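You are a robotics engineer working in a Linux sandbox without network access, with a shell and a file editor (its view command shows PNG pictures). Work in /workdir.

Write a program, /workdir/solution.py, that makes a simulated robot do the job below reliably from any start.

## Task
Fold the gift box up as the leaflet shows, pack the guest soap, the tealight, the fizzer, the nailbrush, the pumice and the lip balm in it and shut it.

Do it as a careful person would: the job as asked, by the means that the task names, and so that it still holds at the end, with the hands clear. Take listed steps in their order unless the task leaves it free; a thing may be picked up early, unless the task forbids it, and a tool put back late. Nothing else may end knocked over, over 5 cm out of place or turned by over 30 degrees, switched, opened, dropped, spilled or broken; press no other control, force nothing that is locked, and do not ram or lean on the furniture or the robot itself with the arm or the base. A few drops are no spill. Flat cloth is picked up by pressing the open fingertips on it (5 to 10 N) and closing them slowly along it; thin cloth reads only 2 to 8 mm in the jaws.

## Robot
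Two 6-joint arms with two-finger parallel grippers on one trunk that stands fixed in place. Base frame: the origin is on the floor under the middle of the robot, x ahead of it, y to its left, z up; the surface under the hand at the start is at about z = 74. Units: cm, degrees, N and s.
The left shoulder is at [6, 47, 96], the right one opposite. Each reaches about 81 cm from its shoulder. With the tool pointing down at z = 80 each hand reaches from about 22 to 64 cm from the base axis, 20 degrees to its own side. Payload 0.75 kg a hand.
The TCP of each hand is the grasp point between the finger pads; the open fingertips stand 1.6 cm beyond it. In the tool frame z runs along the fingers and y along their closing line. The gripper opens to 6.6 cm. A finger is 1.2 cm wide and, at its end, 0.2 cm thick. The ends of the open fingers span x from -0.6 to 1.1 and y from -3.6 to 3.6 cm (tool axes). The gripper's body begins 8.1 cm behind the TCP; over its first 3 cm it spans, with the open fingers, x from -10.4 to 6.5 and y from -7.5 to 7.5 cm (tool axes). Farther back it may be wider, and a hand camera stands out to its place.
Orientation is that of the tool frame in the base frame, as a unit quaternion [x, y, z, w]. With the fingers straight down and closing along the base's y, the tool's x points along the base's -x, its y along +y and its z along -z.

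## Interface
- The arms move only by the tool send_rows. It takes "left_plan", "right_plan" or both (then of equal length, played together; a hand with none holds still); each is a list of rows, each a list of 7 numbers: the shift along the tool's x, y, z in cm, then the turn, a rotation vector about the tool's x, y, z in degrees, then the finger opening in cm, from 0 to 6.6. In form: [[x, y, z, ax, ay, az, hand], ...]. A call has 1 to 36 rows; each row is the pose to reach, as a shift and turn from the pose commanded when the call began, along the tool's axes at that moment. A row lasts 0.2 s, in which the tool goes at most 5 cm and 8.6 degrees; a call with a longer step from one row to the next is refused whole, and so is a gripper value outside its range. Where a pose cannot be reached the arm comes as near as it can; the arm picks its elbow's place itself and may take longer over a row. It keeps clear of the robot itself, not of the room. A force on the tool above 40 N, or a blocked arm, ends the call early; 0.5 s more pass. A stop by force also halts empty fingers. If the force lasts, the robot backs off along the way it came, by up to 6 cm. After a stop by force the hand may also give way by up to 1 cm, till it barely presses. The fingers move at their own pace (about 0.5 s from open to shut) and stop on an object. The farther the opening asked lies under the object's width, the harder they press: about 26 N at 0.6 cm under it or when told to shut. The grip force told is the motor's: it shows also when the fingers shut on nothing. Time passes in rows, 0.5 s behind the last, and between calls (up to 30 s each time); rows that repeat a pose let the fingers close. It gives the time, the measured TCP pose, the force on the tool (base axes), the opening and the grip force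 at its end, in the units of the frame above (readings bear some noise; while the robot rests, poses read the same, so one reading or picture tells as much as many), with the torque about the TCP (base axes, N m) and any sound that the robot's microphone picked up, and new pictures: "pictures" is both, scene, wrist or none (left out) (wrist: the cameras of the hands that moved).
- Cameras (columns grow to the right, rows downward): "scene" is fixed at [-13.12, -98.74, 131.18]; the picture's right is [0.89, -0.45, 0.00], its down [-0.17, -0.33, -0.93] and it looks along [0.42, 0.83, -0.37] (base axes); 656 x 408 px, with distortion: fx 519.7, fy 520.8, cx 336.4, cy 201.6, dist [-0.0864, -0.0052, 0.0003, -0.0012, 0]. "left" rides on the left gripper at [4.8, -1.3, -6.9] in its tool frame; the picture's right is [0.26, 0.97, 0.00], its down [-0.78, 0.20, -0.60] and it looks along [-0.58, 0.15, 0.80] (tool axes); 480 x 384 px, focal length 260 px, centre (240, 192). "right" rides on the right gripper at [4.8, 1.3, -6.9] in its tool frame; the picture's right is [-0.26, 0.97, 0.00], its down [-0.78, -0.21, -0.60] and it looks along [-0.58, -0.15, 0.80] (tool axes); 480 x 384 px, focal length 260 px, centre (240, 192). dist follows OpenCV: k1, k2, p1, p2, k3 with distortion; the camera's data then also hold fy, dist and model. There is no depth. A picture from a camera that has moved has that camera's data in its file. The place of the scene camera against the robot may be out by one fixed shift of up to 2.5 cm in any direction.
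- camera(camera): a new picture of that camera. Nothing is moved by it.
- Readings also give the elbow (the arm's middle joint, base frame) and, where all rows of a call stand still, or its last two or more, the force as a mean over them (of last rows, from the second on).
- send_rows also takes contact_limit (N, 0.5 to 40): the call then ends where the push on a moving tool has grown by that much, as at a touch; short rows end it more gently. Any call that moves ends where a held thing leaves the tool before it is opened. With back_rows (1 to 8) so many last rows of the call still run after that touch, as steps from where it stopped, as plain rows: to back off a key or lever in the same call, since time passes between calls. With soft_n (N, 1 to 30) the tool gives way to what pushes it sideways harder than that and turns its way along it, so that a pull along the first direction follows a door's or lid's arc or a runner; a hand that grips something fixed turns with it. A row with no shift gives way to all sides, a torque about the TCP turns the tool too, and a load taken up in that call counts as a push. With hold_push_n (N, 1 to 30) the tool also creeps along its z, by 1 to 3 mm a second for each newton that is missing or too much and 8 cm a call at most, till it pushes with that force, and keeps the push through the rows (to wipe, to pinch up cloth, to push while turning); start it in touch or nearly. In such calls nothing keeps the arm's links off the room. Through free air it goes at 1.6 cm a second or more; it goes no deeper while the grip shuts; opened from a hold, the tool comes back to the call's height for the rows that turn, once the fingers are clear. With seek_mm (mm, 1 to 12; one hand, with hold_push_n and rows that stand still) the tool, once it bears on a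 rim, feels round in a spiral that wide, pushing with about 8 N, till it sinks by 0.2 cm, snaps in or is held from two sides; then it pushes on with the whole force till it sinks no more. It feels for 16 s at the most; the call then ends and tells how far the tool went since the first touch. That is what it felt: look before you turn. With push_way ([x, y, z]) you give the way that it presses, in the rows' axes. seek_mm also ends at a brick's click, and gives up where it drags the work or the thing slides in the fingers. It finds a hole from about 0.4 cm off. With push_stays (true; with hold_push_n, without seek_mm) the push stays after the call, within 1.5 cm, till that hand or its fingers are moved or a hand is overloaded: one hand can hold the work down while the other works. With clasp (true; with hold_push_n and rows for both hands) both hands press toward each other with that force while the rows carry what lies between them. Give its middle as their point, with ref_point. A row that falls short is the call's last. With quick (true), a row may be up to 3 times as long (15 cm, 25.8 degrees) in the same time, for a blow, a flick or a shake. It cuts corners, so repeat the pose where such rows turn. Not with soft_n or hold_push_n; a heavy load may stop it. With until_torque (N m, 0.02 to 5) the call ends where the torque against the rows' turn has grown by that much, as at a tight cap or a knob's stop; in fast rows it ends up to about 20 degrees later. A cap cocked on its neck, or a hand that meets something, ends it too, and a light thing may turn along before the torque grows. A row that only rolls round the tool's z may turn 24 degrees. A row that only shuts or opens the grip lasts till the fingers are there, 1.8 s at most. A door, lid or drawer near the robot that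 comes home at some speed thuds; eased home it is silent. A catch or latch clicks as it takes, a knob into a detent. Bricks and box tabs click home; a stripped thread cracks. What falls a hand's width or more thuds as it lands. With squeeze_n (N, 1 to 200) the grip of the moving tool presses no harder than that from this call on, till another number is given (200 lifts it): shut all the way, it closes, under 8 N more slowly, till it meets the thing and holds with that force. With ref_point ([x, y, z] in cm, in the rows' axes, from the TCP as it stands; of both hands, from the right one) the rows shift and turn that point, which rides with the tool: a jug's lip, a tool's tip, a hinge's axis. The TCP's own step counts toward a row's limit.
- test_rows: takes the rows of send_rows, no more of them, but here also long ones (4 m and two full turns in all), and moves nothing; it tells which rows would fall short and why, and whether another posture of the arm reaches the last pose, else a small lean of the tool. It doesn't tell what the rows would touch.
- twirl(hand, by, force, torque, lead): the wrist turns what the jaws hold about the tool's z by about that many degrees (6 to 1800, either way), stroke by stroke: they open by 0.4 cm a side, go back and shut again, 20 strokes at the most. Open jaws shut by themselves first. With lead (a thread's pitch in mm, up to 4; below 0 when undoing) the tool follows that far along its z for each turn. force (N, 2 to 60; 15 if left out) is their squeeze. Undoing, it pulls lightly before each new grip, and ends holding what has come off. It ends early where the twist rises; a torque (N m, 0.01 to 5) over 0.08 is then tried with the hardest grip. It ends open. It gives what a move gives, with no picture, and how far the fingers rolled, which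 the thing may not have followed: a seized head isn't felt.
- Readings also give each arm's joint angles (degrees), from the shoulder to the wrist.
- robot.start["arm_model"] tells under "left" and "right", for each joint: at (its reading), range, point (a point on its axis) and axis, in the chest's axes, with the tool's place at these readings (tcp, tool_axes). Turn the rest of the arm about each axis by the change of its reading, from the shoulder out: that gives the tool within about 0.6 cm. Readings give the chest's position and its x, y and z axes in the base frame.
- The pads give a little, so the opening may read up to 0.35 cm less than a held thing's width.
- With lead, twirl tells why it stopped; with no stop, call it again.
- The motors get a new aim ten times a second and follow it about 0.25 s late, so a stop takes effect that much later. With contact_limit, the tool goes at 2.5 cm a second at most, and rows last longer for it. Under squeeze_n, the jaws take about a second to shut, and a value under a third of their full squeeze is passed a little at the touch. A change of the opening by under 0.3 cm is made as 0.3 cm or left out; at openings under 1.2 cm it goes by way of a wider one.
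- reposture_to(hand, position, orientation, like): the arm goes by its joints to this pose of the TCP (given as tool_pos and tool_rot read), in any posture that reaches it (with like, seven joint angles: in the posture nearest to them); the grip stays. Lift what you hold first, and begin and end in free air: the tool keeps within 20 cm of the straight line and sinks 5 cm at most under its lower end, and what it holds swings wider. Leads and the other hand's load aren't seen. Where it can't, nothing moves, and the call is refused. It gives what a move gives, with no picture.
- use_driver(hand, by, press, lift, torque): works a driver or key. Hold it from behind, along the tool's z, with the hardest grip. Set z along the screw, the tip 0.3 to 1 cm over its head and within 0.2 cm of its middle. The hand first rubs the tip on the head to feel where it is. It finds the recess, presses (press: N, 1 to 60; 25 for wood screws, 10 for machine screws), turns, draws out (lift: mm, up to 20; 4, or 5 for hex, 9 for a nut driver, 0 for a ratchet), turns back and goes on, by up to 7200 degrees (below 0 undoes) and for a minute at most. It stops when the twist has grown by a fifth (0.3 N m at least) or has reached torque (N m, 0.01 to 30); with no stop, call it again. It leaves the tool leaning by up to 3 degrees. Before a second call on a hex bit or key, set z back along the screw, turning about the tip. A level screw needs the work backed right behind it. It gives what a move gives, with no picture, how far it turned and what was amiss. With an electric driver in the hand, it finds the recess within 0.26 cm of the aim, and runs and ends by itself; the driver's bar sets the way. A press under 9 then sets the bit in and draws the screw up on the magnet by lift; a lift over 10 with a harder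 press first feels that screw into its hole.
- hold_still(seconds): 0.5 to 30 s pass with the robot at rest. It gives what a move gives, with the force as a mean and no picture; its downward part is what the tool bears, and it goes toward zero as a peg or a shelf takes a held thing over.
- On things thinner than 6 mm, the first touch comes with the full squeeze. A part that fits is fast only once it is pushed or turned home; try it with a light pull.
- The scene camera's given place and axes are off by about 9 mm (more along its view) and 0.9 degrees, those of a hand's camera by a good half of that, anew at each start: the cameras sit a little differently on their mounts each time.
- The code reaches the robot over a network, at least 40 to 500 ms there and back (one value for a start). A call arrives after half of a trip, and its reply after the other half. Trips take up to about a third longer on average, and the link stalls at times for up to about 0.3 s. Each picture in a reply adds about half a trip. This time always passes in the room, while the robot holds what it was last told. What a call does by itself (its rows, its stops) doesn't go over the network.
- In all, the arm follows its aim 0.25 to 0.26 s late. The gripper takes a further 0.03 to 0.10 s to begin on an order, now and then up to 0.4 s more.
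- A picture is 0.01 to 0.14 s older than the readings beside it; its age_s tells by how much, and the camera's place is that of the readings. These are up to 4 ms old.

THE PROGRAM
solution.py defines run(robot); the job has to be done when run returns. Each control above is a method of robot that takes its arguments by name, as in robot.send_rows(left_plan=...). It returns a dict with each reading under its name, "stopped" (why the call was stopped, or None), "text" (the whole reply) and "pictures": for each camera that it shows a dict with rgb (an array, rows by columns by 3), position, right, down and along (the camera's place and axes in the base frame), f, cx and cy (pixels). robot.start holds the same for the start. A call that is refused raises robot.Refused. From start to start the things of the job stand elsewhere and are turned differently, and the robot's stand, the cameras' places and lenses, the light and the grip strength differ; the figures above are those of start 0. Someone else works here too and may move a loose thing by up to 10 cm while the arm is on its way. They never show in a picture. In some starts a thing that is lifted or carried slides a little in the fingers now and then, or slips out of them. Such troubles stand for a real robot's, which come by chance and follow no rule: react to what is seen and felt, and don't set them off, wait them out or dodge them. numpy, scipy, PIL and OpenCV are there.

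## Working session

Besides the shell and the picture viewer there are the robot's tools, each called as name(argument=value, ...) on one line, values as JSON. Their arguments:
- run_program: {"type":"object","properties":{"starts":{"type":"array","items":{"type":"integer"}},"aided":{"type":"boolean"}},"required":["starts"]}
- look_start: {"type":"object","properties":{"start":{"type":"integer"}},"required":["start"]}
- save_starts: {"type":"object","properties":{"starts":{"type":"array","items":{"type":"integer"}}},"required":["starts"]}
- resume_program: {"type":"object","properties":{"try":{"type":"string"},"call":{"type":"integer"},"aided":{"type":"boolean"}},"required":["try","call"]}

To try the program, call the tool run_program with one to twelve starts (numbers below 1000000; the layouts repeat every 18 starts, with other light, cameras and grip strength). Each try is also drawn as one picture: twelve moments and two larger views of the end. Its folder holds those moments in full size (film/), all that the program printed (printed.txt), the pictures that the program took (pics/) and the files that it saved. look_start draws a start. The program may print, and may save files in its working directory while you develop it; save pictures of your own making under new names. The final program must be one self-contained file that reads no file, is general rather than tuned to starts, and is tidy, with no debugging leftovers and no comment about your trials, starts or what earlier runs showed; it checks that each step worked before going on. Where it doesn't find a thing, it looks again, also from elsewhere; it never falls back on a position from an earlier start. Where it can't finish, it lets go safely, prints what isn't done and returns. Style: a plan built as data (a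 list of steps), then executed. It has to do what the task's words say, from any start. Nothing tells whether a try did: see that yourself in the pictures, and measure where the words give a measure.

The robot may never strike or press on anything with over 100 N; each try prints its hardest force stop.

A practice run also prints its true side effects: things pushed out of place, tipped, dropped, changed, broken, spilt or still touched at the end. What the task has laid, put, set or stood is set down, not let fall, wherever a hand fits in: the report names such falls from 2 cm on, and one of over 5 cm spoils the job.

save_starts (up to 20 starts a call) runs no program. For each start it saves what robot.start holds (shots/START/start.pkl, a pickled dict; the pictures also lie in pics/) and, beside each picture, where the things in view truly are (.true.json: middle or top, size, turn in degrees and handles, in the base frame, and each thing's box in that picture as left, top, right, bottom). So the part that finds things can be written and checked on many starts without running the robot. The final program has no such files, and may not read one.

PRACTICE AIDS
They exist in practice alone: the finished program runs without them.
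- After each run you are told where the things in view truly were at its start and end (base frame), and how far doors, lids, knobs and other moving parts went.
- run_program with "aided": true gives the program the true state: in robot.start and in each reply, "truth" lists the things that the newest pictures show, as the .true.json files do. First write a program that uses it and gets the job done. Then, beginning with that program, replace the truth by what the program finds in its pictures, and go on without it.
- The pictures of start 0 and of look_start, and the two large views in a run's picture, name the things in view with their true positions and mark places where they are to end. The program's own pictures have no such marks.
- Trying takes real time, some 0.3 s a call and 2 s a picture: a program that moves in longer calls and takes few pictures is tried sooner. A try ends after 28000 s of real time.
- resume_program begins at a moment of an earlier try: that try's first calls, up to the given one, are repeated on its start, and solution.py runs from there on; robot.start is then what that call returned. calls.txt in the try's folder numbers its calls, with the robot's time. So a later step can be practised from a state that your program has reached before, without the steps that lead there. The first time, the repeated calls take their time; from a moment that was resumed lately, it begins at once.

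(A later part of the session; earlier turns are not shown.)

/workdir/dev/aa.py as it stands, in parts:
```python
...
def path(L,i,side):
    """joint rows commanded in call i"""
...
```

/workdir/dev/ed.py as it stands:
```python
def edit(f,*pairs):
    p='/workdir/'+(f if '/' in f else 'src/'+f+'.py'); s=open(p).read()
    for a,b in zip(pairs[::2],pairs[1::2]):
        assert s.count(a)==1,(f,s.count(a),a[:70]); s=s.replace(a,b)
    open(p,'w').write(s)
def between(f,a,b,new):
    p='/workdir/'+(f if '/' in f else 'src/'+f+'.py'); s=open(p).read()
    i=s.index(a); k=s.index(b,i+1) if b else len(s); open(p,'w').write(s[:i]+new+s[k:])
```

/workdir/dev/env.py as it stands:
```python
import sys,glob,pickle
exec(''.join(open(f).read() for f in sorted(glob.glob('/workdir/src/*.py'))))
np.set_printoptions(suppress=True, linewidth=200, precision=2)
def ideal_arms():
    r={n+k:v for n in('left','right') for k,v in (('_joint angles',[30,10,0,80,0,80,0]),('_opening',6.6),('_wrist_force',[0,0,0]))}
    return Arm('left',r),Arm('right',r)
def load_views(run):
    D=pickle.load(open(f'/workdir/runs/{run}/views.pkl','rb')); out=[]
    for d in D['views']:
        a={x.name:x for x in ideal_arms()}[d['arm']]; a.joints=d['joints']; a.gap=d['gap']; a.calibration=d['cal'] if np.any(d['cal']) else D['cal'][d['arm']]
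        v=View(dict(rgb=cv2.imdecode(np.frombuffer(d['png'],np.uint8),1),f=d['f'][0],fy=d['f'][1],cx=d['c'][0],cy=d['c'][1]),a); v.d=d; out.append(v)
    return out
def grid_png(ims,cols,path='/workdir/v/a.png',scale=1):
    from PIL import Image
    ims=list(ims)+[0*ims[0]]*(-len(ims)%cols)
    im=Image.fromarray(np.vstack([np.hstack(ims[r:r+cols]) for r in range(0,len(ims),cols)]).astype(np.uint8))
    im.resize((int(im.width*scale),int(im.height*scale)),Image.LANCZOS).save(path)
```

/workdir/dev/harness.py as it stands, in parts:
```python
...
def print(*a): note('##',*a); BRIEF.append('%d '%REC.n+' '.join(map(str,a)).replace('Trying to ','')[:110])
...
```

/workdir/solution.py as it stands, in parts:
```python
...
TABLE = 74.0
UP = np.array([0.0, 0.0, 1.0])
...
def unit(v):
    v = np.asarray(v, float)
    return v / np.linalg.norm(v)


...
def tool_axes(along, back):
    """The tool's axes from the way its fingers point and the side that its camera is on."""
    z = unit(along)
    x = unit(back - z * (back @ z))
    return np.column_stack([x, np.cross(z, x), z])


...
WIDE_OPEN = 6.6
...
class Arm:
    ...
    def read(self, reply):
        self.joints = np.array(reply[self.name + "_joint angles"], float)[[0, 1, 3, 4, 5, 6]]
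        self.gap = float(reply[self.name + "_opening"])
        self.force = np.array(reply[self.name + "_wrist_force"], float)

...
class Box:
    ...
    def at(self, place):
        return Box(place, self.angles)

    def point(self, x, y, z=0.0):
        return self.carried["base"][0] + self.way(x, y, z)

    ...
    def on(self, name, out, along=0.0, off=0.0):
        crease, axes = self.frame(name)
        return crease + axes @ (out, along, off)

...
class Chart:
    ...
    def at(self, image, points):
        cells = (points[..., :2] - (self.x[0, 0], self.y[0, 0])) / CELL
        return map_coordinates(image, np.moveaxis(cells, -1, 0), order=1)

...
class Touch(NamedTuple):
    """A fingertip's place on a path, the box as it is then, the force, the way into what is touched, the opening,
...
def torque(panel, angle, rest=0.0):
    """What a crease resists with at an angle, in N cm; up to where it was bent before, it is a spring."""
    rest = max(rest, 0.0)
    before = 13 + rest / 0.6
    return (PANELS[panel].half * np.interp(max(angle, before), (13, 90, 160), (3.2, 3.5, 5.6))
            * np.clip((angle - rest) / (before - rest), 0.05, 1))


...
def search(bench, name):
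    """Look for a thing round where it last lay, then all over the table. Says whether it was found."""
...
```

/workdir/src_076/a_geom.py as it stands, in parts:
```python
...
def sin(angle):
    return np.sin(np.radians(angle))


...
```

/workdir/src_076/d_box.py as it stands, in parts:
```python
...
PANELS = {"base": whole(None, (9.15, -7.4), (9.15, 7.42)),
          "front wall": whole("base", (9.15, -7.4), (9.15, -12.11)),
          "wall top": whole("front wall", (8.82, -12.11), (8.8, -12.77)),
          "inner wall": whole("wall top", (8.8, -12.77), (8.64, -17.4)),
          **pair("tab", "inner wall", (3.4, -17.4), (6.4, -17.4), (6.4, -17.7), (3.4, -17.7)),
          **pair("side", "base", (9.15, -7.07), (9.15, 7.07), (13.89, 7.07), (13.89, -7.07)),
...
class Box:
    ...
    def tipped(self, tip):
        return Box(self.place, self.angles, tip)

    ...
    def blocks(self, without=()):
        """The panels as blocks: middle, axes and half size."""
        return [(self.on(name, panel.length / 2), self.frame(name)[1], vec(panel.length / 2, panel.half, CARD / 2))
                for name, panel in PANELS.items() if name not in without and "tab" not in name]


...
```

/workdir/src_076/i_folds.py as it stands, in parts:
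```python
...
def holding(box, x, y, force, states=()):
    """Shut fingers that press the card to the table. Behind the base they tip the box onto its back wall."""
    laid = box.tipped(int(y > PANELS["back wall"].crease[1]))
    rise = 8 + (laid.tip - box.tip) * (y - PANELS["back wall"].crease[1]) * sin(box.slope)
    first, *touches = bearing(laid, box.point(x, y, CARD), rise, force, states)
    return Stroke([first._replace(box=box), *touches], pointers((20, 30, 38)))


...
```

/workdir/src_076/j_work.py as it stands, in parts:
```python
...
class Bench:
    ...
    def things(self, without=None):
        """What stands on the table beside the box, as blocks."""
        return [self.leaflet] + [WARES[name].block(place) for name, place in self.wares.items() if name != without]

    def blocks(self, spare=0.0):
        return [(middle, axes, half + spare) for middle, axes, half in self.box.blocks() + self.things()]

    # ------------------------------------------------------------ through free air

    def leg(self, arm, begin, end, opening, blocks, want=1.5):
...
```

```bash
cd /workdir && python - <<'E'
import sys; sys.path.insert(0,'dev')
from ed import *
edit('j_work','''    def blocks(self, spare=0.0):
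        return [(middle, axes, half + spare) for middle, axes, half in self.box.blocks() + self.things()]
''','''    def blocks(self, spare=0.0):
        """All that the hands keep off. A tipped box that is not held may rock forward, and counts in both places."""
        rocked = self.box.tipped(0).blocks() if self.box.tip and not self.holder else []
        return [(middle, axes, half + spare) for middle, axes, half in self.box.blocks() + rocked + self.things()]
''')
edit('i_folds','''    rise = 8 + (laid.tip - box.tip) * (y - PANELS["back wall"].crease[1]) * sin(box.slope)
''','''    rise = 8 + laid.tip * (y - PANELS["back wall"].crease[1]) * sin(box.slope)
''')
E
time python dev/dry.py 2>&1 | cut -c1-330
```

```text
0 (42,11,179) e26 0.76|lw 0.35|f 0.34|rw ->(40,10,200) 0.36|set 0.58 ->(40,10,200)|gs 0.62|t 0.97|f 0.71|n ->(37,-8,180) 0.70|p fetch-15 0.75 0.61|lb ->(37,-15,180) 0.41|shut 0.74  T910 P87 cpu23
1 (50,-15,14) e25 0.73|rw 0.45|f 0.26|lw ->(40,-12,340) 0.44|set 0.61 ->(40,-12,340)|gs ->(37,0,0) 0.50|t 0.93|f 0.38|n 0.64|p 0.31|lb 0.68|shut 0.83  T881 P84 cpu23
2 (44,-5,172) e25 0.91|lw ->(40,8,170) 0.53|f 0.52|rw ->(40,10,200) 0.36|set 0.55 ->(40,10,200)|gs 0.62|t 0.93|f 0.71|n ->(37,-8,180) 0.61|p 0.62|lb 0.72|shut 0.93  T868 P84 cpu15
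3 (43,5,164) e27 0.91|lw ->(40,8,170) 0.53|f 0.52|rw ->(40,10,200) 0.36|set 0.58 ->(40,10,200)|gs 0.62|t 0.97|f 0.71|n ->(37,-8,180) 0.70|p 0.62|lb ->(37,-5,180) 0.49|shut 0.97  T904 P88 cpu16
4 (49,-5,186) e36 0.86|lw ->(43,5,170) 0.45|f 0.35|rw ->(43,15,190) 0.38|set 0.79 ->(43,15,190)|gs fetch-30 0.78 0.62|t fetch0 0.48 0.97|f 0.71|n ->(43,-2,180) 0.70|p 0.62|lb 0.59|shut 0.84  T950 P90 cpu24
5 (36,1,194) e22 0.91|lw ->(40,8,170) 0.53|f 0.52|rw ->(40,10,200) 0.36|set 0.55 ->(40,10,200)|gs 0.62|t 0.97|f 0.71|n ->(37,-8,180) 0.64|p 0.60|lb ->(37,-5,180) 0.50|shut 0.97  T894 P88 cpu18
6 (44,-3,159) e22 0.92|lw ->(40,8,170) 0.53|f 0.52|rw ->(40,10,200) 0.36|set 0.55 ->(40,10,200)|gs 0.62|t 0.97|f 0.71|n ->(37,-8,180) 0.63|p 0.62|lb 0.49|shut 0.93  T849 P82 cpu13
7 (43,-10,191) e23 0.79|lw ->(40,8,170) 0.53|f 0.52|rw ->(40,10,200) 0.36|set 0.58 ->(40,10,200)|gs 0.62|t 0.75|f 0.71|n ->(37,-8,180) 0.70|p 0.62|lb ->(37,-5,190) 0.36|shut 1.00  T909 P88 cpu17
8 (38,6,166) e23 0.91|lw ->(40,8,170) 0.53|f 0.52|rw ->(40,10,200) 0.36|set 0.58 ->(40,10,200)|gs fetch-15 0.86 0.62|t 0.97|f 0.71|n ->(38,-2,190) 0.54|p 0.62|lb 0.59|shut 0.93  T901 P87 cpu23
9 (44,-4,3) e23 0.85|rw ->(43,-10,10) 0.52|f 0.46|lw ->(40,-10,340) 0.36|set 0.58 ->(40,-10,340)|gs fetch-30 0.77 0.27|t 0.33|f ->(37,8,0) 0.68|n ->(37,-8,0) 0.70|p 0.62|lb 0.68|shut 0.66  T929 P87 cpu18
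10 (34,-1,200) e25 0.87|lw ->(40,8,170) 0.53|f 0.52|rw ->(40,10,200) 0.36|set 0.55 ->(40,10,200)|gs 0.62|t 0.97|f 0.71|n ->(37,-8,180) 0.62|p 0.62|lb 0.72|shut 0.93  T885 P86 cpu19
11 (41,-0,206) e25 0.74|lw 0.35|f 0.38|rw ->(40,10,200) 0.36|set 0.58 ->(40,10,200)|gs 0.62|t 0.97|f 0.71|n ->(37,-8,180) 0.70|p 0.61|lb ->(37,0,180) 0.59|shut 0.83  T855 P84 cpu15
12 (44,1,27) e22 0.84|rw ->(40,-8,10) 0.55|f 0.52|lw ->(40,-10,340) 0.36|set 0.58 ->(40,-10,340)|gs 0.26|t 0.33|f ->(37,8,0) 0.71|n ->(37,-8,0) 0.70|p 0.62|lb 0.68|shut 0.66  T887 P84 cpu14
13 (48,3,160) e30 0.91|lw ->(40,8,170) 0.53|f 0.52|rw ->(40,10,200) 0.36|set 0.55 ->(40,10,200)|gs 0.62|t 0.97|f 0.71|n ->(37,-8,180) 0.61|p fetch0 0.47 0.61|lb 0.58|shut 0.93  T892 P85 cpu17
14 (46,9,164) e31 0.91|lw ->(40,8,170) 0.53|f 0.52|rw ->(40,10,200) 0.36|set 0.58 ->(40,10,200)|gs 0.62|t 0.95|f 0.71|n ->(38,-5,180) 0.70|p fetch-30 0.27 0.62|lb 0.70|shut 0.91  T917 P87 cpu23
15 (40,0,155) e22 0.92|lw ->(40,8,170) 0.53|f 0.52|rw ->(40,10,200) 0.36|set 0.58 ->(40,10,200)|gs 0.62|t 0.97|f 0.71|n ->(37,-8,180) 0.63|p ->(36,-2,170) 0.59|lb 0.72|shut 0.89  T865 P84 cpu14
16 (42,-7,215) e26 0.91|lw ->(40,8,170) 0.53|f 0.52|rw ->(40,10,200) 0.36|set 0.55 ->(40,10,200)|gs ->(37,8,180) 0.62|t 0.97|f 0.71|n 0.63|p 0.52|lb 0.26|shut 0.66  T852 P82 cpu13
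17 (41,0,38) e23 0.82|rw 0.45|f 0.41|lw ->(40,-10,340) 0.36|set 0.58 ->(40,-10,340)|gs 0.27|t 0.33|f ->(37,8,0) 0.71|n ->(37,-8,0) 0.70|p 0.62|lb 0.68|shut 0.66  T868 P82 cpu13
real	2m43.224s
user	4m56.843s
sys	0m18.792s
```

```bash
cd /workdir && cat src/*.py > solution.py && python -m py_compile solution.py && python - <<'E'
import ast,re
s=open('/workdir/solution.py').read(); t=ast.parse(s)
names=[]
for n in ast.walk(t):
    if isinstance(n,(ast.FunctionDef,ast.ClassDef)): names.append(n.name)
    if isinstance(n,(ast.Import,ast.ImportFrom)): names+= [(a.asname or a.name).split('.')[0] for a in n.names]
for n in t.body:
    if isinstance(n,ast.Assign):
        for x in ast.walk(n.targets[0]):
            if isinstance(x,ast.Name): names.append(x.id)
print('unused',[n for n in set(names) if len(re.findall(r'\b'+n+r'\b',s))<2])
print('long',[(i+1,len(l)) for i,l in enumerate(s.splitlines()) if len(l)>130])
print([l for l in s.splitlines() if re.search(r'open\(|pickle|truth|print\(|trial|start \d',l)])
E
rm -rf src_077; cp -r src src_077; head -20 solution.py
```

```text
unused ['tool_axes']
long [(1358, 135), (1394, 131)]
['            print("Trying to %s: %s." % (step.what, trouble))', '        print("Nothing is done: the box was not found.")', '    print("Not done: %s." % "; ".join(step.what for step in plan) if plan else "The box is folded, packed and shut.")']
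"""Fold the gift box, pack six things in it and shut it.

The flat blank serves to calibrate both arms and their cameras. From then on a model of the box is fitted to the
hand cameras' pictures after each move. One hand holds the card down while a finger of the other bends each crease
so far that it springs back to about square. The steps are listed in make_plan.
"""
from contextlib import suppress
from functools import cache, cached_property
from itertools import product, zip_longest
from typing import Callable, NamedTuple

import numpy as np
import cv2
from scipy.ndimage import map_coordinates, median_filter
from scipy.spatial.distance import cdist
from scipy.spatial.transform import Rotation

TABLE = 74.0
UP = np.array([0.0, 0.0, 1.0])
```

```bash
cd /workdir && grep -n -B3 -A8 "tool_axes" solution.py; sed -n '1358p;1394p' solution.py; grep -n "tool_axes" dev/*.py | head
```

```text
79-    return Rotation.from_matrix(rot).as_rotvec(degrees=True)
80-
81-
82:def tool_axes(along, back):
83-    """The tool's axes from the way its fingers point and the side that its camera is on."""
84-    z = unit(along)
85-    x = unit(back - z * (back @ z))
86-    return np.column_stack([x, np.cross(z, x), z])
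87-
88-
89-def leaning(azimuth, lean, roll):
90-    """Fingers that point down but for a lean toward an azimuth; at no roll the camera is under them."""
    touches = [at(0, WIDE_OPEN, 9), at(0, 3, 8), at(0, 3), *(at(share, 0.01) for share in np.linspace(0, 1, 5)), at(1, 3), at(1, 3, 8)]
            return Touch(point - UP * min(under, point[2] - TABLE - 0.1), state, share * torque(panel, a, begin) / length * normal)
```

```bash
cd /workdir && python - <<'E'
import sys; sys.path.insert(0,'dev')
from ed import *
edit('a_geom','''def tool_axes(along, back):
    """The tool's axes from the way its fingers point and the side that its camera is on."""
    z = unit(along)
    x = unit(back - z * (back @ z))
    return np.column_stack([x, np.cross(z, x), z])


''','')
edit('i_folds','''    touches = [at(0, WIDE_OPEN, 9), at(0, 3, 8), at(0, 3), *(at(share, 0.01) for share in np.linspace(0, 1, 5)), at(1, 3), at(1, 3, 8)]
''','''    touches = [at(0, WIDE_OPEN, 9), at(0, 3, 8), at(0, 3), *(at(share, 0.01) for share in np.linspace(0, 1, 5)),
               at(1, 3), at(1, 3, 8)]
''','''            return Touch(point - UP * min(under, point[2] - TABLE - 0.1), state, share * torque(panel, a, begin) / length * normal)
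''','''            return Touch(point - UP * min(under, point[2] - TABLE - 0.1), state,
                         share * torque(panel, a, begin) / length * normal)
''')
E
cat src/*.py > solution.py && python -m py_compile solution.py && SHORT=1 python dev/dry.py 0 1 | cut -c1-200; rm -rf src_077; cp -r src src_077
```

```text
0 (42,11,179) e26 0.76|lw 0.35|f 0.34|rw ->(40,10,200) 0.36|set 0.58 ->(40,10,200)|gs  T659 P55 cpu23
1 (50,-15,14) e25 0.73|rw 0.45|f 0.26|lw ->(40,-12,340) 0.44|set 0.61 ->(40,-12,340)|gs  T655 P55 cpu25
```

run_program(starts=[110,111,112,113,114,115,116,117,118,119,120,121])

```text
start 110: the program ran to its end; ended at 1145 s after 456 calls; force stops 0; side effects: none; picture: runs/077_start110/film.png
truly, at the start (base frame, cm): gift box middle [44.0, -4.9, 74.1], turned 172.0 degrees; guest soap middle [44.0, 30.3, 74.9], turned -146.0 degrees; gift box inside top [44.0, -5.1, 74.3], turned 172.0 degrees; tealight middle [43.7, 20.1, 74.8], turned 145.0 degrees; fizzer middle [55.6, 30.8, 74.9], turned -121.0 degrees; nailbrush middle [61.4, -27.0, 74.9], turned 167.0 degrees; pumice middle [54.0, -47.4, 74.9], turned -47.0 degrees; lip balm middle [44.0, -40.2, 74.9], turned 29.0 degrees; gift box right lid wing middle [30.9, -22.6, 74.1], turned to 0.0 degrees (shut 90.0, open 0.0); gift box lid middle [41.4, -23.8, 74.1], turned to 0.0 degrees (shut 90.0, open 0.0); gift box back wall middle [42.7, -14.6, 74.1], turned to -0.0 degrees (shut 90.0, open 0.0); gift box right back ear middle [31.3, -12.9, 74.1], turned to 0.0 degrees (shut 90.0, open 0.0); gift box lid flap middle [40.1, -32.5, 74.1], turned to 0.0 degrees (shut 90.0, open 0.0); gift box left lid wing middle [51.7, -25.5, 74.1], turned to 0.0 degrees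 (shut 90.0, open 0.0); gift box right side middle [32.6, -3.3, 74.1], turned to 0.0 degrees (shut 90.0, open 0.0); gift box left back ear middle [54.0, -16.2, 74.1], turned to 0.0 degrees (shut 90.0, open 0.0)
truly, at the end (base frame, cm): gift box middle [36.7, -7.1, 74.1], turned -177.0 degrees; guest soap middle [41.3, -10.3, 75.2], turned 92.0 degrees; gift box inside top [36.8, -7.2, 74.3], turned -177.0 degrees; tealight middle [35.8, -4.2, 75.1], turned -47.0 degrees; fizzer middle [31.2, -4.8, 75.2], turned -178.0 degrees; nailbrush middle [36.6, -10.2, 75.2], turned -88.0 degrees; pumice middle [31.9, -10.2, 75.2], turned 92.0 degrees; lip balm middle [40.8, -3.7, 75.2], turned 138.0 degrees; gift box back wall middle [37.1, -14.6, 76.5], turned to 87.5 degrees (shut 90.0, open 0.0); gift box left back ear middle [43.6, -13.8, 76.5], turned to 89.4 degrees (shut 90.0, open 0.0); gift box right back ear middle [30.6, -14.5, 76.5], turned to 89.4 degrees (shut 90.0, open 0.0); gift box lid middle [36.8, -7.8, 78.5], turned to 95.2 degrees (shut 90.0, open 0.0); gift box left lid wing middle [45.4, -7.1, 76.7], turned to 92.4 degrees (shut 90.0, open 0.0); gift box left side middle [45.9, -6.6, 76.5], turned to 89.7 degrees (shut 90.0, open 0.0); gift box right lid wing middle [28.1, -8.0, 76.7], turned to 90.9 degrees (shut 90.0, open 0.0); gift box right side middle [27.6, -7.5, 76.5], turned to 90.6 degrees (shut 90.0, open 0.0)
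truly, parts that move: gift box right lid wing turns from 90 (shut) to 0 (open) degrees: 0 at the start, 0 to 172 on the way, 90.9 at the end; gift box lid turns from 90 (shut) to 0 (open) degrees: 0 at the start, -0.4 to 95.2 on the way, 95.2 at the end; gift box back wall turns from 90 (shut) to 0 (open) degrees: -0 at the start, -0.5 to 90.5 on the way, 87.5 at the end; gift box right back ear turns from 90 (shut) to 0 (open) degrees: 0 at the start, -78.9 to 163.7 on the way, 89.4 at the end; gift box lid flap turns from 90 (shut) to 0 (open) degrees: 0 at the start, 0 to 125.7 on the way, 84.4 at the end; gift box left lid wing turns from 90 (shut) to 0 (open) degrees: 0 at the start, 0 to 172 on the way, 92.4 at the end; gift box right side turns from 90 (shut) to 0 (open) degrees: 0 at the start, 0 to 161.6 on the way, 90.6 at the end; gift box left back ear turns from 90 (shut) to 0 (open) degrees: 0 at the start, -77.5 to 158.1 on the way, 89.4 at the end
The box is folded, packed and shut.

start 111: the program ran to its end; ended at 1195 s after 491 calls; force stops 0; side effects: none; picture: runs/077_start111/film.png
truly, at the start (base frame, cm): gift box middle [42.8, 4.8, 74.1], turned 164.0 degrees; guest soap middle [36.6, 38.4, 74.9], turned -63.0 degrees; gift box inside top [42.7, 4.7, 74.3], turned 164.0 degrees; tealight middle [35.7, 29.9, 74.8], turned 30.0 degrees; fizzer middle [47.4, 38.9, 74.9], turned -8.0 degrees; nailbrush middle [60.4, -45.5, 74.9], turned 103.0 degrees; pumice middle [45.9, -40.6, 74.9], turned 53.0 degrees; lip balm middle [37.7, -33.1, 74.9], turned -5.0 degrees; gift box lid middle [37.4, -13.4, 74.1], turned to 0.0 degrees (shut 90.0, open 0.0); gift box right lid wing middle [27.3, -10.7, 74.1], turned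 to 0.0 degrees (shut 90.0, open 0.0); gift box lid flap middle [34.9, -21.9, 74.1], turned to 0.0 degrees (shut 90.0, open 0.0); gift box back wall middle [40.0, -4.6, 74.1], turned to -0.0 degrees (shut 90.0, open 0.0); gift box right back ear middle [29.0, -1.3, 74.1], turned to 0.0 degrees (shut 90.0, open 0.0); gift box left lid wing middle [47.4, -16.7, 74.1], turned to 0.0 degrees (shut 90.0, open 0.0); gift box right side middle [31.7, 8.1, 74.1], turned to 0.0 degrees (shut 90.0, open 0.0); gift box left back ear middle [51.1, -7.7, 74.1], turned to 0.0 degrees (shut 90.0, open 0.0)
truly, at the end (base frame, cm): gift box middle [36.7, -4.2, 74.1], turned -174.0 degrees; guest soap middle [41.7, -6.7, 75.2], turned 96.0 degrees; gift box inside top [36.7, -4.3, 74.3], turned -174.0 degrees; tealight middle [35.0, -1.5, 75.1], turned -84.0 degrees; fizzer middle [30.8, -2.0, 75.2], turned -49.0 degrees; nailbrush middle [36.8, -7.1, 75.2], turned -83.0 degrees; pumice middle [32.2, -7.8, 75.2], turned -84.0 degrees; lip balm middle [40.4, -0.6, 75.2], turned -61.0 degrees; gift box back wall middle [37.5, -11.6, 76.5], turned to 87.5 degrees (shut 90.0, open 0.0); gift box left back ear middle [44.0, -10.5, 76.5], turned to 89.5 degrees (shut 90.0, open 0.0); gift box right back ear middle [31.0, -11.9, 76.5], turned to 89.4 degrees (shut 90.0, open 0.0); gift box lid middle [36.8, -4.9, 78.5], turned to 95.2 degrees (shut 90.0, open 0.0); gift box wall top middle [35.9, 2.9, 78.9], turned to 81.2 degrees (shut 90.0, open 0.0); gift box left lid wing middle [45.4, -3.7, 76.7], turned to 90.7 degrees (shut 90.0, open 0.0); gift box front wall middle [35.9, 3.2, 76.5], turned to 89.5 degrees (shut 90.0, open 0.0); gift box right lid wing middle [28.1, -5.6, 76.7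], turned to 90.7 degrees (shut 90.0, open 0.0)
truly, parts that move: gift box lid turns from 90 (shut) to 0 (open) degrees: 0 at the start, -0.5 to 95.2 on the way, 95.2 at the end; gift box right lid wing turns from 90 (shut) to 0 (open) degrees: 0 at the start, 0 to 172 on the way, 90.7 at the end; gift box lid flap turns from 90 (shut) to 0 (open) degrees: 0 at the start, 0 to 124.2 on the way, 84.4 at the end; gift box back wall turns from 90 (shut) to 0 (open) degrees: -0 at the start, -0.6 to 90.5 on the way, 87.5 at the end; gift box right back ear turns from 90 (shut) to 0 (open) degrees: 0 at the start, -78.9 to 89.4 on the way, 89.4 at the end; gift box left lid wing turns from 90 (shut) to 0 (open) degrees: 0 at the start, 0 to 172 on the way, 90.7 at the end; gift box right side turns from 90 (shut) to 0 (open) degrees: 0 at the start, 0 to 161.4 on the way, 89.7 at the end; gift box left back ear turns from 90 (shut) to 0 (open) degrees: 0 at the start, -78.9 to 160 on the way, 89.5 at the end
Trying to fold up the near side: the right side stays flat.
Trying to set the box on its base: the box has moved.
The box is folded, packed and shut.

start 112: the program ran to its end; ended at 1281 s after 470 calls; force stops 0; side effects: none; picture: runs/077_start112/film.png
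truly, at the start (base frame, cm): gift box middle [48.7, -5.1, 74.1], turned -174.0 degrees; guest soap middle [62.9, 22.5, 74.9], turned 46.0 degrees; gift box inside top [48.7, -5.2, 74.3], turned -174.0 degrees; tealight middle [66.6, 14.6, 74.8], turned -96.0 degrees; fizzer middle [43.8, 25.6, 74.9], turned 82.0 degrees; nailbrush middle [58.7, -47.1, 74.9], turned 85.0 degrees; pumice middle [43.1, -41.0, 74.9], turned 12.0 degrees; lip balm middle [49.7, -43.4, 74.9], turned -87.0 degrees; gift box right lid wing middle [40.2, -25.3, 74.1], turned to 0.0 degrees (shut 90.0, open 0.0); gift box lid middle [50.6, -24.0, 74.1], turned to 0.0 degrees (shut 90.0, open 0.0); gift box lid flap middle [51.4, -32.7, 74.1], turned to 0.0 degrees (shut 90.0, open 0.0); gift box right back ear middle [38.2, -15.9, 74.1], turned to 0.0 degrees (shut 90.0, open 0.0); gift box back wall middle [49.7, -14.8, 74.1], turned to -0.0 degrees (shut 90.0, open 0.0); gift box left lid wing middle [61.0, -23.3, 74.1], turned to 0.0 degrees (shut 90.0, open 0.0); gift box right side middle [37.2, -6.2, 74.1], turned to 0.0 degrees (shut 90.0, open 0.0); gift box left back ear middle [61.1, -13.6, 74.1], turned to 0.0 degrees (shut 90.0, open 0.0)
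truly, at the end (base frame, cm): gift box inside top [42.8, -2.1, 74.3], turned -177.0 degrees; gift box back wall middle [43.2, -9.4, 76.5], turned to 87.5 degrees (shut 90.0, open 0.0); gift box wall top middle [42.5, 5.2, 78.9], turned to 80.2 degrees (shut 90.0, open 0.0); gift box lid middle [42.9, -2.6, 78.5], turned to 95.2 degrees (shut 90.0, open 0.0); gift box front wall middle [42.4, 5.5, 76.5], turned to 89.5 degrees (shut 90.0, open 0.0); gift box inner wall middle [42.5, 4.8, 76.7], turned to 98.8 degrees (shut 90.0, open 0.0); gift box lid flap middle [42.5, 4.3, 76.3], turned to 84.4 degrees (shut 90.0, open 0.0); gift box right side middle [33.7, -2.4, 76.5], turned to 90.0 degrees (shut 90.0, open 0.0)
truly, parts that move: gift box right lid wing turns from 90 (shut) to 0 (open) degrees: 0 at the start, 0 to 172 on the way, 92.6 at the end; gift box lid turns from 90 (shut) to 0 (open) degrees: 0 at the start, -0.6 to 95.2 on the way, 95.2 at the end; gift box lid flap turns from 90 (shut) to 0 (open) degrees: 0 at the start, 0 to 124.6 on the way, 84.4 at the end; gift box right back ear turns from 90 (shut) to 0 (open) degrees: 0 at the start, -78.9 to 164.2 on the way, 89.4 at the end; gift box back wall turns from 90 (shut) to 0 (open) degrees: -0 at the start, -2 to 90.5 on the way, 87.5 at the end; gift box left lid wing turns from 90 (shut) to 0 (open) degrees: 0 at the start, 0 to 172 on the way, 92.7 at the end; gift box right side turns from 90 (shut) to 0 (open) degrees: 0 at the start, 0 to 161.6 on the way, 90 at the end; gift box left back ear turns from 90 (shut) to 0 (open) degrees: 0 at the start, -78.3 to 157.8 on the way, 89.4 at the end
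Trying to pack the nailbrush: the nailbrush is not in the fingers.
The box is folded, packed and shut.

start 113: the program ran to its end; ended at 1077 s after 451 calls; force stops 0; side effects: none; picture: runs/077_start113/film.png
truly, at the start (base frame, cm): gift box middle [35.9, 0.7, 74.1], turned -166.0 degrees; guest soap middle [31.9, 25.0, 74.9], turned 123.0 degrees; gift box inside top [36.0, 0.5, 74.3], turned -166.0 degrees; tealight middle [41.6, 26.9, 74.8], turned -153.0 degrees; fizzer middle [54.6, 26.5, 74.9], turned 27.0 degrees; nailbrush middle [63.1, -43.4, 74.9], turned -1.0 degrees; pumice middle [54.3, -31.5, 74.9], turned -18.0 degrees; lip balm middle [29.9, -33.2, 74.9], turned 54.0 degrees; gift box right back ear middle [27.1, -11.5, 74.1], turned to 0.0 degrees (shut 90.0, open 0.0); gift box back wall middle [38.3, -8.8, 74.1], turned to -0.0 degrees (shut 90.0, open 0.0); gift box right lid wing middle [30.4, -20.6, 74.1], turned to 0.0 degrees (shut 90.0, open 0.0); gift box inner wall middle [32.3, 15.4, 74.1], turned to 0.0 degrees (shut 90.0, open 0.0); gift box wall top middle [32.9, 12.8, 74.1], turned to -0.0 degrees (shut 90.0, open 0.0); gift box front wall middle [33.6, 10.2, 74.1], turned to -0.0 degrees (shut 90.0, open 0.0); gift box lid middle [40.5, -17.8, 74.1], turned to 0.0 degrees (shut 90.0, open 0.0); gift box right side middle [24.8, -2.1, 74.1], turned to 0.0 degrees (shut 90.0, open 0.0)
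truly, at the end (base frame, cm): gift box middle [37.0, -3.9, 74.1], turned -176.0 degrees; guest soap middle [41.7, -6.9, 75.2], turned 94.0 degrees; gift box inside top [37.0, -4.0, 74.3], turned -176.0 degrees; tealight middle [35.5, -1.1, 75.1], turned 90.0 degrees; fizzer middle [31.4, -1.4, 75.2], turned -61.0 degrees; nailbrush middle [37.1, -7.3, 75.2], turned 93.0 degrees; pumice middle [32.4, -7.4, 75.2], turned -87.0 degrees; lip balm middle [40.9, -0.7, 75.2], turned -3.0 degrees; gift box back wall middle [37.5, -11.4, 76.5], turned to 87.5 degrees (shut 90.0, open 0.0); gift box left back ear middle [44.0, -10.5, 76.5], turned to 89.4 degrees (shut 90.0, open 0.0); gift box right back ear middle [31.0, -11.4, 76.5], turned to 89.4 degrees (shut 90.0, open 0.0); gift box lid middle [37.0, -4.6, 78.5], turned to 95.2 degrees (shut 90.0, open 0.0); gift box wall top middle [36.5, 3.2, 78.9], turned to 81.1 degrees (shut 90.0, open 0.0); gift box left lid wing middle [45.7, -3.8, 76.7], turned to 91.5 degrees (shut 90.0, open 0.0); gift box front wall middle [36.5, 3.5, 76.5], turned to 89.5 degrees (shut 90.0, open 0.0); gift box left side middle [46.1, -3.3, 76.5], turned to 90.1 degrees (shut 90.0, open 0.0)
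truly, parts that move: gift box right back ear turns from 90 (shut) to 0 (open) degrees: 0 at the start, -78.9 to 166.9 on the way, 89.4 at the end; gift box back wall turns from 90 (shut) to 0 (open) degrees: -0 at the start, -0.7 to 90.5 on the way, 87.5 at the end; gift box right lid wing turns from 90 (shut) to 0 (open) degrees: 0 at the start, 0 to 172 on the way, 90.7 at the end; gift box inner wall turns from 90 (shut) to 0 (open) degrees: 0 at the start, -0.1 to 109.6 on the way, 97.9 at the end; gift box wall top turns from 90 (shut) to 0 (open) degrees: -0 at the start, -0.4 to 98.4 on the way, 81.1 at the end; gift box front wall turns from 90 (shut) to 0 (open) degrees: -0 at the start, -0 to 90.7 on the way, 89.5 at the end; gift box lid turns from 90 (shut) to 0 (open) degrees: 0 at the start, -0.6 to 95.2 on the way, 95.2 at the end; gift box right side turns from 90 (shut) to 0 (open) degrees: 0 at the start, 0 to 161.6 on the way, 90.4 at the end
Trying to pack the guest soap: the guest soap is not in the fingers.
Trying to pack the guest soap: stopped in row 5 (left hand): the held thing left the tool; the commanded pose is now the measured one.
The box is folded, packed and shut.

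start 114: the program ran to its end; ended at 1087 s after 454 calls; force stops 0; side effects: none; picture: runs/077_start114/film.png
truly, at the start (base frame, cm): gift box middle [43.5, -3.2, 74.1], turned 159.0 degrees; guest soap middle [43.2, 35.1, 74.9], turned -23.0 degrees; gift box inside top [43.4, -3.4, 74.3], turned 159.0 degrees; tealight middle [37.2, 26.5, 74.8], turned -85.0 degrees; fizzer middle [47.0, 23.7, 74.9], turned -148.0 degrees; nailbrush middle [53.0, -27.4, 74.9], turned -34.0 degrees; pumice middle [50.1, -41.0, 74.9], turned -28.0 degrees; lip balm middle [25.8, -35.6, 74.9], turned 25.0 degrees; gift box left lid wing middle [46.5, -25.0, 74.1], turned to 0.0 degrees (shut 90.0, open 0.0); gift box lid middle [36.8, -21.0, 74.1], turned to 0.0 degrees (shut 90.0, open 0.0); gift box lid flap middle [33.6, -29.2, 74.1], turned to 0.0 degrees (shut 90.0, open 0.0); gift box left back ear middle [50.8, -16.4, 74.1], turned to 0.0 degrees (shut 90.0, open 0.0); gift box back wall middle [40.0, -12.4, 74.1], turned to -0.0 degrees (shut 90.0, open 0.0); gift box right front ear middle [36.3, 10.2, 74.1], turned to -0.0 degrees (shut 90.0, open 0.0); gift box right lid wing middle [26.8, -17.6, 74.1], turned to 0.0 degrees (shut 90.0, open 0.0); gift box right side middle [32.7, 0.9, 74.1], turned to 0.0 degrees (shut 90.0, open 0.0)
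truly, at the end (base frame, cm): gift box middle [37.5, -6.6, 74.1], turned -175.0 degrees; guest soap middle [41.9, -9.1, 75.2], turned 94.0 degrees; gift box inside top [37.5, -6.8, 74.3], turned -175.0 degrees; tealight middle [35.9, -3.8, 75.1], turned 160.0 degrees; fizzer middle [31.8, -4.4, 75.2], turned 171.0 degrees; nailbrush middle [37.4, -9.8, 75.2], turned 94.0 degrees; pumice middle [32.6, -9.8, 75.2], turned -86.0 degrees; lip balm middle [41.3, -3.6, 75.2], turned -32.0 degrees; gift box back wall middle [38.1, -14.1, 76.5], turned to 87.6 degrees (shut 90.0, open 0.0); gift box left back ear middle [44.5, -13.2, 76.5], turned to 89.4 degrees (shut 90.0, open 0.0); gift box right back ear middle [31.6, -14.2, 76.5], turned to 89.9 degrees (shut 90.0, open 0.0); gift box lid middle [37.5, -7.3, 78.5], turned to 95.0 degrees (shut 90.0, open 0.0); gift box left lid wing middle [46.1, -6.4, 76.7], turned to 91.0 degrees (shut 90.0, open 0.0); gift box left side middle [46.6, -5.9, 76.5], turned to 89.7 degrees (shut 90.0, open 0.0); gift box right lid wing middle [28.8, -7.8, 76.7], turned to 88.6 degrees (shut 90.0, open 0.0); gift box right side middle [28.3, -7.4, 76.5], turned to 89.7 degrees (shut 90.0, open 0.0)
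truly, parts that move: gift box left lid wing turns from 90 (shut) to 0 (open) degrees: 0 at the start, 0 to 172 on the way, 91 at the end; gift box lid turns from 90 (shut) to 0 (open) degrees: 0 at the start, -0.7 to 95 on the way, 95 at the end; gift box lid flap turns from 90 (shut) to 0 (open) degrees: 0 at the start, 0 to 123.2 on the way, 84.7 at the end; gift box left back ear turns from 90 (shut) to 0 (open) degrees: 0 at the start, -77.1 to 159.2 on the way, 89.4 at the end; gift box back wall turns from 90 (shut) to 0 (open) degrees: -0 at the start, -0.1 to 90.5 on the way, 87.6 at the end; gift box right front ear turns from 90 (shut) to 0 (open) degrees: -0 at the start, -78.9 to 164.3 on the way, 89.6 at the end; gift box right lid wing turns from 90 (shut) to 0 (open) degrees: 0 at the start, 0 to 172 on the way, 88.6 at the end; gift box right side turns from 90 (shut) to 0 (open) degrees: 0 at the start, 0 to 161.4 on the way, 89.7 at the end
The box is folded, packed and shut.

start 115: the program ran to its end; ended at 1184 s after 453 calls; force stops 0; side effects: none; picture: runs/077_start115/film.png
truly, at the start (base frame, cm): gift box middle [42.9, -10.2, 74.1], turned -169.0 degrees; guest soap middle [48.2, 33.7, 74.9], turned -3.0 degrees; gift box inside top [42.9, -10.4, 74.3], turned -169.0 degrees; tealight middle [28.0, 13.8, 74.8], turned -135.0 degrees; fizzer middle [54.5, 21.5, 74.9], turned -2.0 degrees; nailbrush middle [58.4, -49.4, 74.9], turned 61.0 degrees; pumice middle [34.9, -50.9, 74.9], turned -84.0 degrees; lip balm middle [27.6, -30.3, 74.9], turned 52.0 degrees; gift box inner wall middle [39.9, 4.6, 74.1], turned to 0.0 degrees (shut 90.0, open 0.0); gift box wall top middle [40.4, 2.0, 74.1], turned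 to -0.0 degrees (shut 90.0, open 0.0); gift box front wall middle [40.9, -0.6, 74.1], turned to -0.0 degrees (shut 90.0, open 0.0); gift box right front ear middle [29.6, -2.7, 74.1], turned to -0.0 degrees (shut 90.0, open 0.0); gift box left front ear middle [52.2, 1.9, 74.1], turned to -0.0 degrees (shut 90.0, open 0.0); gift box right side middle [31.6, -12.5, 74.1], turned to 0.0 degrees (shut 90.0, open 0.0); gift box right lid wing middle [36.4, -31.2, 74.1], turned to 0.0 degrees (shut 90.0, open 0.0); gift box left side middle [54.2, -7.9, 74.1], turned to 0.0 degrees (shut 90.0, open 0.0)
truly, at the end (base frame, cm): gift box middle [36.9, -3.0, 74.1], turned -173.0 degrees; guest soap middle [41.6, -5.8, 75.2], turned -84.0 degrees; gift box inside top [36.9, -3.1, 74.3], turned -173.0 degrees; tealight middle [35.9, 0.0, 75.1], turned 100.0 degrees; fizzer middle [31.3, -0.9, 75.2], turned -100.0 degrees; nailbrush middle [36.7, -5.8, 75.2], turned 97.0 degrees; pumice middle [32.7, -6.6, 75.2], turned -82.0 degrees; lip balm middle [41.2, 0.7, 75.2], turned 14.0 degrees; gift box back wall middle [37.8, -10.4, 76.5], turned to 87.5 degrees (shut 90.0, open 0.0); gift box left back ear middle [44.2, -9.2, 76.5], turned to 89.5 degrees (shut 90.0, open 0.0); gift box right back ear middle [31.4, -10.8, 76.5], turned to 89.4 degrees (shut 90.0, open 0.0); gift box wall top middle [36.1, 4.1, 78.9], turned to 80.4 degrees (shut 90.0, open 0.0); gift box lid middle [37.0, -3.7, 78.5], turned to 95.2 degrees (shut 90.0, open 0.0); gift box front wall middle [36.0, 4.4, 76.5], turned to 89.5 degrees (shut 90.0, open 0.0); gift box inner wall middle [36.1, 3.7, 76.7], turned to 98.6 degrees (shut 90.0, open 0.0); gift box left side middle [46.0, -1.9, 76.5],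 turned to 90.9 degrees (shut 90.0, open 0.0)
truly, parts that move: gift box inner wall turns from 90 (shut) to 0 (open) degrees: 0 at the start, -0.4 to 108.7 on the way, 98.6 at the end; gift box wall top turns from 90 (shut) to 0 (open) degrees: -0 at the start, -0.4 to 98.8 on the way, 80.4 at the end; gift box front wall turns from 90 (shut) to 0 (open) degrees: -0 at the start, -0 to 90.7 on the way, 89.5 at the end; gift box right front ear turns from 90 (shut) to 0 (open) degrees: -0 at the start, -78.9 to 168.5 on the way, 89.6 at the end; gift box left front ear turns from 90 (shut) to 0 (open) degrees: -0 at the start, -77.7 to 154.4 on the way, 89.6 at the end; gift box right side turns from 90 (shut) to 0 (open) degrees: 0 at the start, 0 to 161.7 on the way, 90.4 at the end; gift box right lid wing turns from 90 (shut) to 0 (open) degrees: 0 at the start, 0 to 172 on the way, 93.4 at the end; gift box left side turns from 90 (shut) to 0 (open) degrees: 0 at the start, 0 to 160.7 on the way, 90.9 at the end
The box is folded, packed and shut.

start 116: the program ran to its end; ended at 1312 s after 475 calls; force stops 0; side effects: none; picture: runs/077_start116/film.png
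truly, at the start (base frame, cm): gift box middle [37.6, 5.9, 74.1], turned 166.0 degrees; guest soap middle [27.7, 30.7, 74.9], turned 89.0 degrees; gift box inside top [37.5, 5.7, 74.3], turned 166.0 degrees; tealight middle [36.4, 30.5, 74.8], turned -51.0 degrees; fizzer middle [48.4, 28.8, 74.9], turned 172.0 degrees; nailbrush middle [30.0, -31.1, 74.9], turned -46.0 degrees; pumice middle [45.1, -37.0, 74.9], turned 58.0 degrees; lip balm middle [53.5, -43.9, 74.9], turned 80.0 degrees; gift box right side middle [26.4, 8.6, 74.1], turned to 0.0 degrees (shut 90.0, open 0.0); gift box front wall middle [39.9, 15.4, 74.1], turned to -0.0 degrees (shut 90.0, open 0.0); gift box right front ear middle [28.8, 18.3, 74.1], turned to -0.0 degrees (shut 90.0, open 0.0); gift box wall top middle [40.6, 18.0, 74.1], turned to -0.0 degrees (shut 90.0, open 0.0); gift box inner wall middle [41.2, 20.6, 74.1], turned to 0.0 degrees (shut 90.0, open 0.0); gift box back wall middle [35.3, -3.6, 74.1], turned to -0.0 degrees (shut 90.0, open 0.0); gift box right back ear middle [24.1, -0.8, 74.1], turned to 0.0 degrees (shut 90.0, open 0.0); gift box left side middle [48.8, 3.1, 74.1], turned to 0.0 degrees (shut 90.0, open 0.0)
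truly, at the end (base frame, cm): gift box inside top [39.4, -2.0, 74.3], turned -168.0 degrees; gift box back wall middle [41.0, -9.2, 76.5], turned to 87.5 degrees (shut 90.0, open 0.0); gift box wall top middle [37.9, 5.1, 78.9], turned to 80.6 degrees (shut 90.0, open 0.0); gift box lid middle [39.5, -2.5, 78.5], turned to 95.2 degrees (shut 90.0, open 0.0); gift box front wall middle [37.8, 5.4, 76.5], turned to 89.5 degrees (shut 90.0, open 0.0); gift box inner wall middle [37.9, 4.7, 76.6], turned to 98.4 degrees (shut 90.0, open 0.0); gift box lid flap middle [38.0, 4.3, 76.3], turned to 84.4 degrees (shut 90.0, open 0.0); gift box right side middle [30.4, -3.8, 76.5], turned to 90.2 degrees (shut 90.0, open 0.0)
truly, parts that move: gift box right side turns from 90 (shut) to 0 (open) degrees: 0 at the start, 0 to 161.3 on the way, 90.2 at the end; gift box front wall turns from 90 (shut) to 0 (open) degrees: -0 at the start, -0 to 90.9 on the way, 89.5 at the end; gift box right front ear turns from 90 (shut) to 0 (open) degrees: -0 at the start, -78.9 to 166.2 on the way, 89.6 at the end; gift box wall top turns from 90 (shut) to 0 (open) degrees: -0 at the start, -1.6 to 99 on the way, 80.6 at the end; gift box inner wall turns from 90 (shut) to 0 (open) degrees: 0 at the start, -1.3 to 109.2 on the way, 98.4 at the end; gift box back wall turns from 90 (shut) to 0 (open) degrees: -0 at the start, -0 to 90.5 on the way, 87.5 at the end; gift box right back ear turns from 90 (shut) to 0 (open) degrees: 0 at the start, -78.9 to 169.2 on the way, 89.4 at the end; gift box left side turns from 90 (shut) to 0 (open) degrees: 0 at the start, 0 to 160.7 on the way, 90.5 at the end
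Trying to pack the nailbrush: no way is found to move the nailbrush.
The box is folded, packed and shut.

start 117: the program ran to its end; ended at 1159 s after 470 calls; force stops 0; side effects: none; picture: runs/077_start117/film.png
truly, at the start (base frame, cm): gift box middle [44.5, -4.4, 74.1], turned 3.0 degrees; guest soap middle [66.4, 21.2, 74.9], turned 10.0 degrees; gift box inside top [44.5, -4.3, 74.3], turned 3.0 degrees; tealight middle [25.5, 22.1, 74.8], turned 41.0 degrees; fizzer middle [30.2, 35.8, 74.9], turned -24.0 degrees; nailbrush middle [48.6, -41.5, 74.9], turned -21.0 degrees; pumice middle [46.7, -35.0, 74.9], turned 10.0 degrees; lip balm middle [56.9, -35.1, 74.9], turned 30.0 degrees; gift box left front ear middle [33.6, -15.1, 74.1], turned to -0.0 degrees (shut 90.0, open 0.0); gift box inner wall middle [45.3, -19.5, 74.1], turned to 0.0 degrees (shut 90.0, open 0.0); gift box wall top middle [45.2, -16.9, 74.1], turned to -0.0 degrees (shut 90.0, open 0.0); gift box front wall middle [45.0, -14.2, 74.1], turned to -0.0 degrees (shut 90.0, open 0.0); gift box left side middle [33.0, -5.1, 74.1], turned to 0.0 degrees (shut 90.0, open 0.0); gift box right front ear middle [56.5, -13.7, 74.1], turned to -0.0 degrees (shut 90.0, open 0.0); gift box left back ear middle [32.4, 4.6, 74.1], turned to 0.0 degrees (shut 90.0, open 0.0); gift box left lid wing middle [32.9, 14.3, 74.1], turned to 0.0 degrees (shut 90.0, open 0.0)
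truly, at the end (base frame, cm): gift box middle [36.8, -7.8, 74.1], turned -2.0 degrees; gift box inside top [36.9, -7.6, 74.3], turned -2.0 degrees; gift box wall top middle [36.6, -14.9, 78.9], turned to 83.0 degrees (shut 90.0, open 0.0); gift box front wall middle [36.6, -15.2, 76.5], turned to 89.4 degrees (shut 90.0, open 0.0); gift box inner wall middle [36.6, -14.5, 76.6], turned to 96.1 degrees (shut 90.0, open 0.0); gift box lid middle [36.9, -7.0, 78.5], turned to 95.2 degrees (shut 90.0, open 0.0); gift box right side middle [46.0, -8.1, 76.5], turned to 90.5 degrees (shut 90.0, open 0.0); gift box left side middle [27.7, -7.4, 76.5], turned to 90.0 degrees (shut 90.0, open 0.0)
truly, parts that move: gift box left front ear turns from 90 (shut) to 0 (open) degrees: -0 at the start, -78.9 to 164.9 on the way, 89.6 at the end; gift box inner wall turns from 90 (shut) to 0 (open) degrees: 0 at the start, 0 to 109.9 on the way, 96.1 at the end; gift box wall top turns from 90 (shut) to 0 (open) degrees: -0 at the start, -0.1 to 98.7 on the way, 83 at the end; gift box front wall turns from 90 (shut) to 0 (open) degrees: -0 at the start, -0 to 90.7 on the way, 89.4 at the end; gift box left side turns from 90 (shut) to 0 (open) degrees: 0 at the start, 0 to 161.6 on the way, 90 at the end; gift box right front ear turns from 90 (shut) to 0 (open) degrees: -0 at the start, -78.7 to 162.8 on the way, 89.6 at the end; gift box left back ear turns from 90 (shut) to 0 (open) degrees: 0 at the start, -78.9 to 165.7 on the way, 89.4 at the end; gift box left lid wing turns from 90 (shut) to 0 (open) degrees: 0 at the start, 0 to 172 on the way, 89.2 at the end
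The box is folded, packed and shut.

start 118: the program ran to its end; ended at 998 s after 419 calls; force stops 0; side effects: none; picture: runs/077_start118/film.png
truly, at the start (base frame, cm): gift box middle [33.7, -1.3, 74.1], turned -160.0 degrees; guest soap middle [29.0, 24.0, 74.9], turned 144.0 degrees; tealight middle [40.0, 23.4, 74.8], turned 177.0 degrees; fizzer middle [46.4, 22.3, 74.9], turned -63.0 degrees; nailbrush middle [34.4, -38.4, 74.9], turned -28.0 degrees; pumice middle [53.2, -33.5, 74.9], turned -71.0 degrees; lip balm middle [44.8, -44.4, 74.9], turned -175.0 degrees; gift box front wall middle [30.4, 7.9, 74.1], turned to -0.0 degrees (shut 90.0, open 0.0); gift box wall top middle [29.5, 10.4, 74.1], turned to -0.0 degrees (shut 90.0, open 0.0); gift box inner wall middle [28.6, 12.9, 74.1], turned to 0.0 degrees (shut 90.0, open 0.0); gift box left front ear middle [41.1, 11.9, 74.1], turned to -0.0 degrees (shut 90.0, open 0.0); gift box lid middle [40.1, -19.3, 74.1], turned to 0.0 degrees (shut 90.0, open 0.0); gift box right lid wing middle [30.3, -23.1, 74.1], turned to 0.0 degrees (shut 90.0, open 0.0); gift box lid flap middle [43.1, -27.5, 74.1], turned to 0.0 degrees (shut 90.0, open 0.0); gift box left side middle [44.5, 2.5, 74.1], turned to 0.0 degrees (shut 90.0, open 0.0); gift box back wall middle [37.0, -10.6, 74.1], turned to -0.0 degrees (shut 90.0, open 0.0)
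truly, at the end (base frame, cm): gift box middle [37.8, -7.4, 74.1], turned -174.0 degrees; guest soap middle [42.6, -10.1, 75.2], turned 95.0 degrees; gift box inside top [37.8, -7.6, 74.3], turned -174.0 degrees; tealight middle [36.5, -4.6, 75.1], turned -61.0 degrees; fizzer middle [32.3, -5.3, 75.2], turned -132.0 degrees; nailbrush middle [37.7, -10.7, 75.2], turned -85.0 degrees; pumice middle [33.1, -10.6, 75.2], turned -86.0 degrees; lip balm middle [41.7, -4.2, 75.2], turned 104.0 degrees; gift box back wall middle [38.5, -14.9, 76.5], turned to 87.5 degrees (shut 90.0, open 0.0); gift box left back ear middle [45.0, -13.8, 76.5], turned to 89.6 degrees (shut 90.0, open 0.0); gift box right back ear middle [32.0, -15.1, 76.5], turned to 89.6 degrees (shut 90.0, open 0.0); gift box lid middle [37.9, -8.1, 78.5], turned to 95.1 degrees (shut 90.0, open 0.0); gift box left lid wing middle [46.5, -7.0, 76.7], turned to 91.4 degrees (shut 90.0, open 0.0); gift box right lid wing middle [29.3, -8.7, 76.7], turned to 91.5 degrees (shut 90.0, open 0.0); gift box left side middle [46.9, -6.5, 76.5], turned to 89.7 degrees (shut 90.0, open 0.0); gift box right side middle [28.7, -8.3, 76.5], turned to 89.7 degrees (shut 90.0, open 0.0)
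truly, parts that move: gift box front wall turns from 90 (shut) to 0 (open) degrees: -0 at the start, -0 to 90.8 on the way, 89.4 at the end; gift box wall top turns from 90 (shut) to 0 (open) degrees: -0 at the start, -0 to 99 on the way, 83.5 at the end; gift box inner wall turns from 90 (shut) to 0 (open) degrees: 0 at the start, -1.4 to 109.4 on the way, 95.5 at the end; gift box left front ear turns from 90 (shut) to 0 (open) degrees: -0 at the start, -78.9 to 171.1 on the way, 89.6 at the end; gift box lid turns from 90 (shut) to 0 (open) degrees: 0 at the start, -0.6 to 95.1 on the way, 95.1 at the end; gift box right lid wing turns from 90 (shut) to 0 (open) degrees: 0 at the start, 0 to 172 on the way, 91.5 at the end; gift box lid flap turns from 90 (shut) to 0 (open) degrees: 0 at the start, 0 to 126.1 on the way, 84.6 at the end; gift box left side turns from 90 (shut) to 0 (open) degrees: 0 at the start, 0 to 161.2 on the way, 89.7 at the end
The box is folded, packed and shut.

start 119: the program ran to its end; ended at 1113 s after 456 calls; force stops 0; side effects: none; picture: runs/077_start119/film.png
truly, at the start (base frame, cm): gift box middle [40.6, -0.1, 74.1], turned -154.0 degrees; guest soap middle [36.4, 24.0, 74.9], turned 142.0 degrees; gift box inside top [40.6, -0.3, 74.3], turned -154.0 degrees; tealight middle [47.5, 29.8, 74.8], turned 31.0 degrees; fizzer middle [37.1, 36.1, 74.9], turned 37.0 degrees; nailbrush middle [40.8, -44.1, 74.9], turned 126.0 degrees; pumice middle [48.2, -37.9, 74.9], turned 135.0 degrees; lip balm middle [35.6, -31.2, 74.9], turned -57.0 degrees; gift box right back ear middle [34.5, -13.9, 74.1], turned to 0.0 degrees (shut 90.0, open 0.0); gift box right lid wing middle [39.6, -22.1,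 74.1], turned to 0.0 degrees (shut 90.0, open 0.0); gift box right side middle [30.2, -5.2, 74.1], turned to 0.0 degrees (shut 90.0, open 0.0); gift box front wall middle [36.3, 8.7, 74.1], turned to -0.0 degrees (shut 90.0, open 0.0); gift box wall top middle [35.1, 11.1, 74.1], turned to -0.0 degrees (shut 90.0, open 0.0); gift box inner wall middle [34.0, 13.5, 74.1], turned to 0.0 degrees (shut 90.0, open 0.0); gift box right front ear middle [25.9, 3.8, 74.1], turned to -0.0 degrees (shut 90.0, open 0.0); gift box back wall middle [44.8, -8.9, 74.1], turned to -0.0 degrees (shut 90.0, open 0.0)
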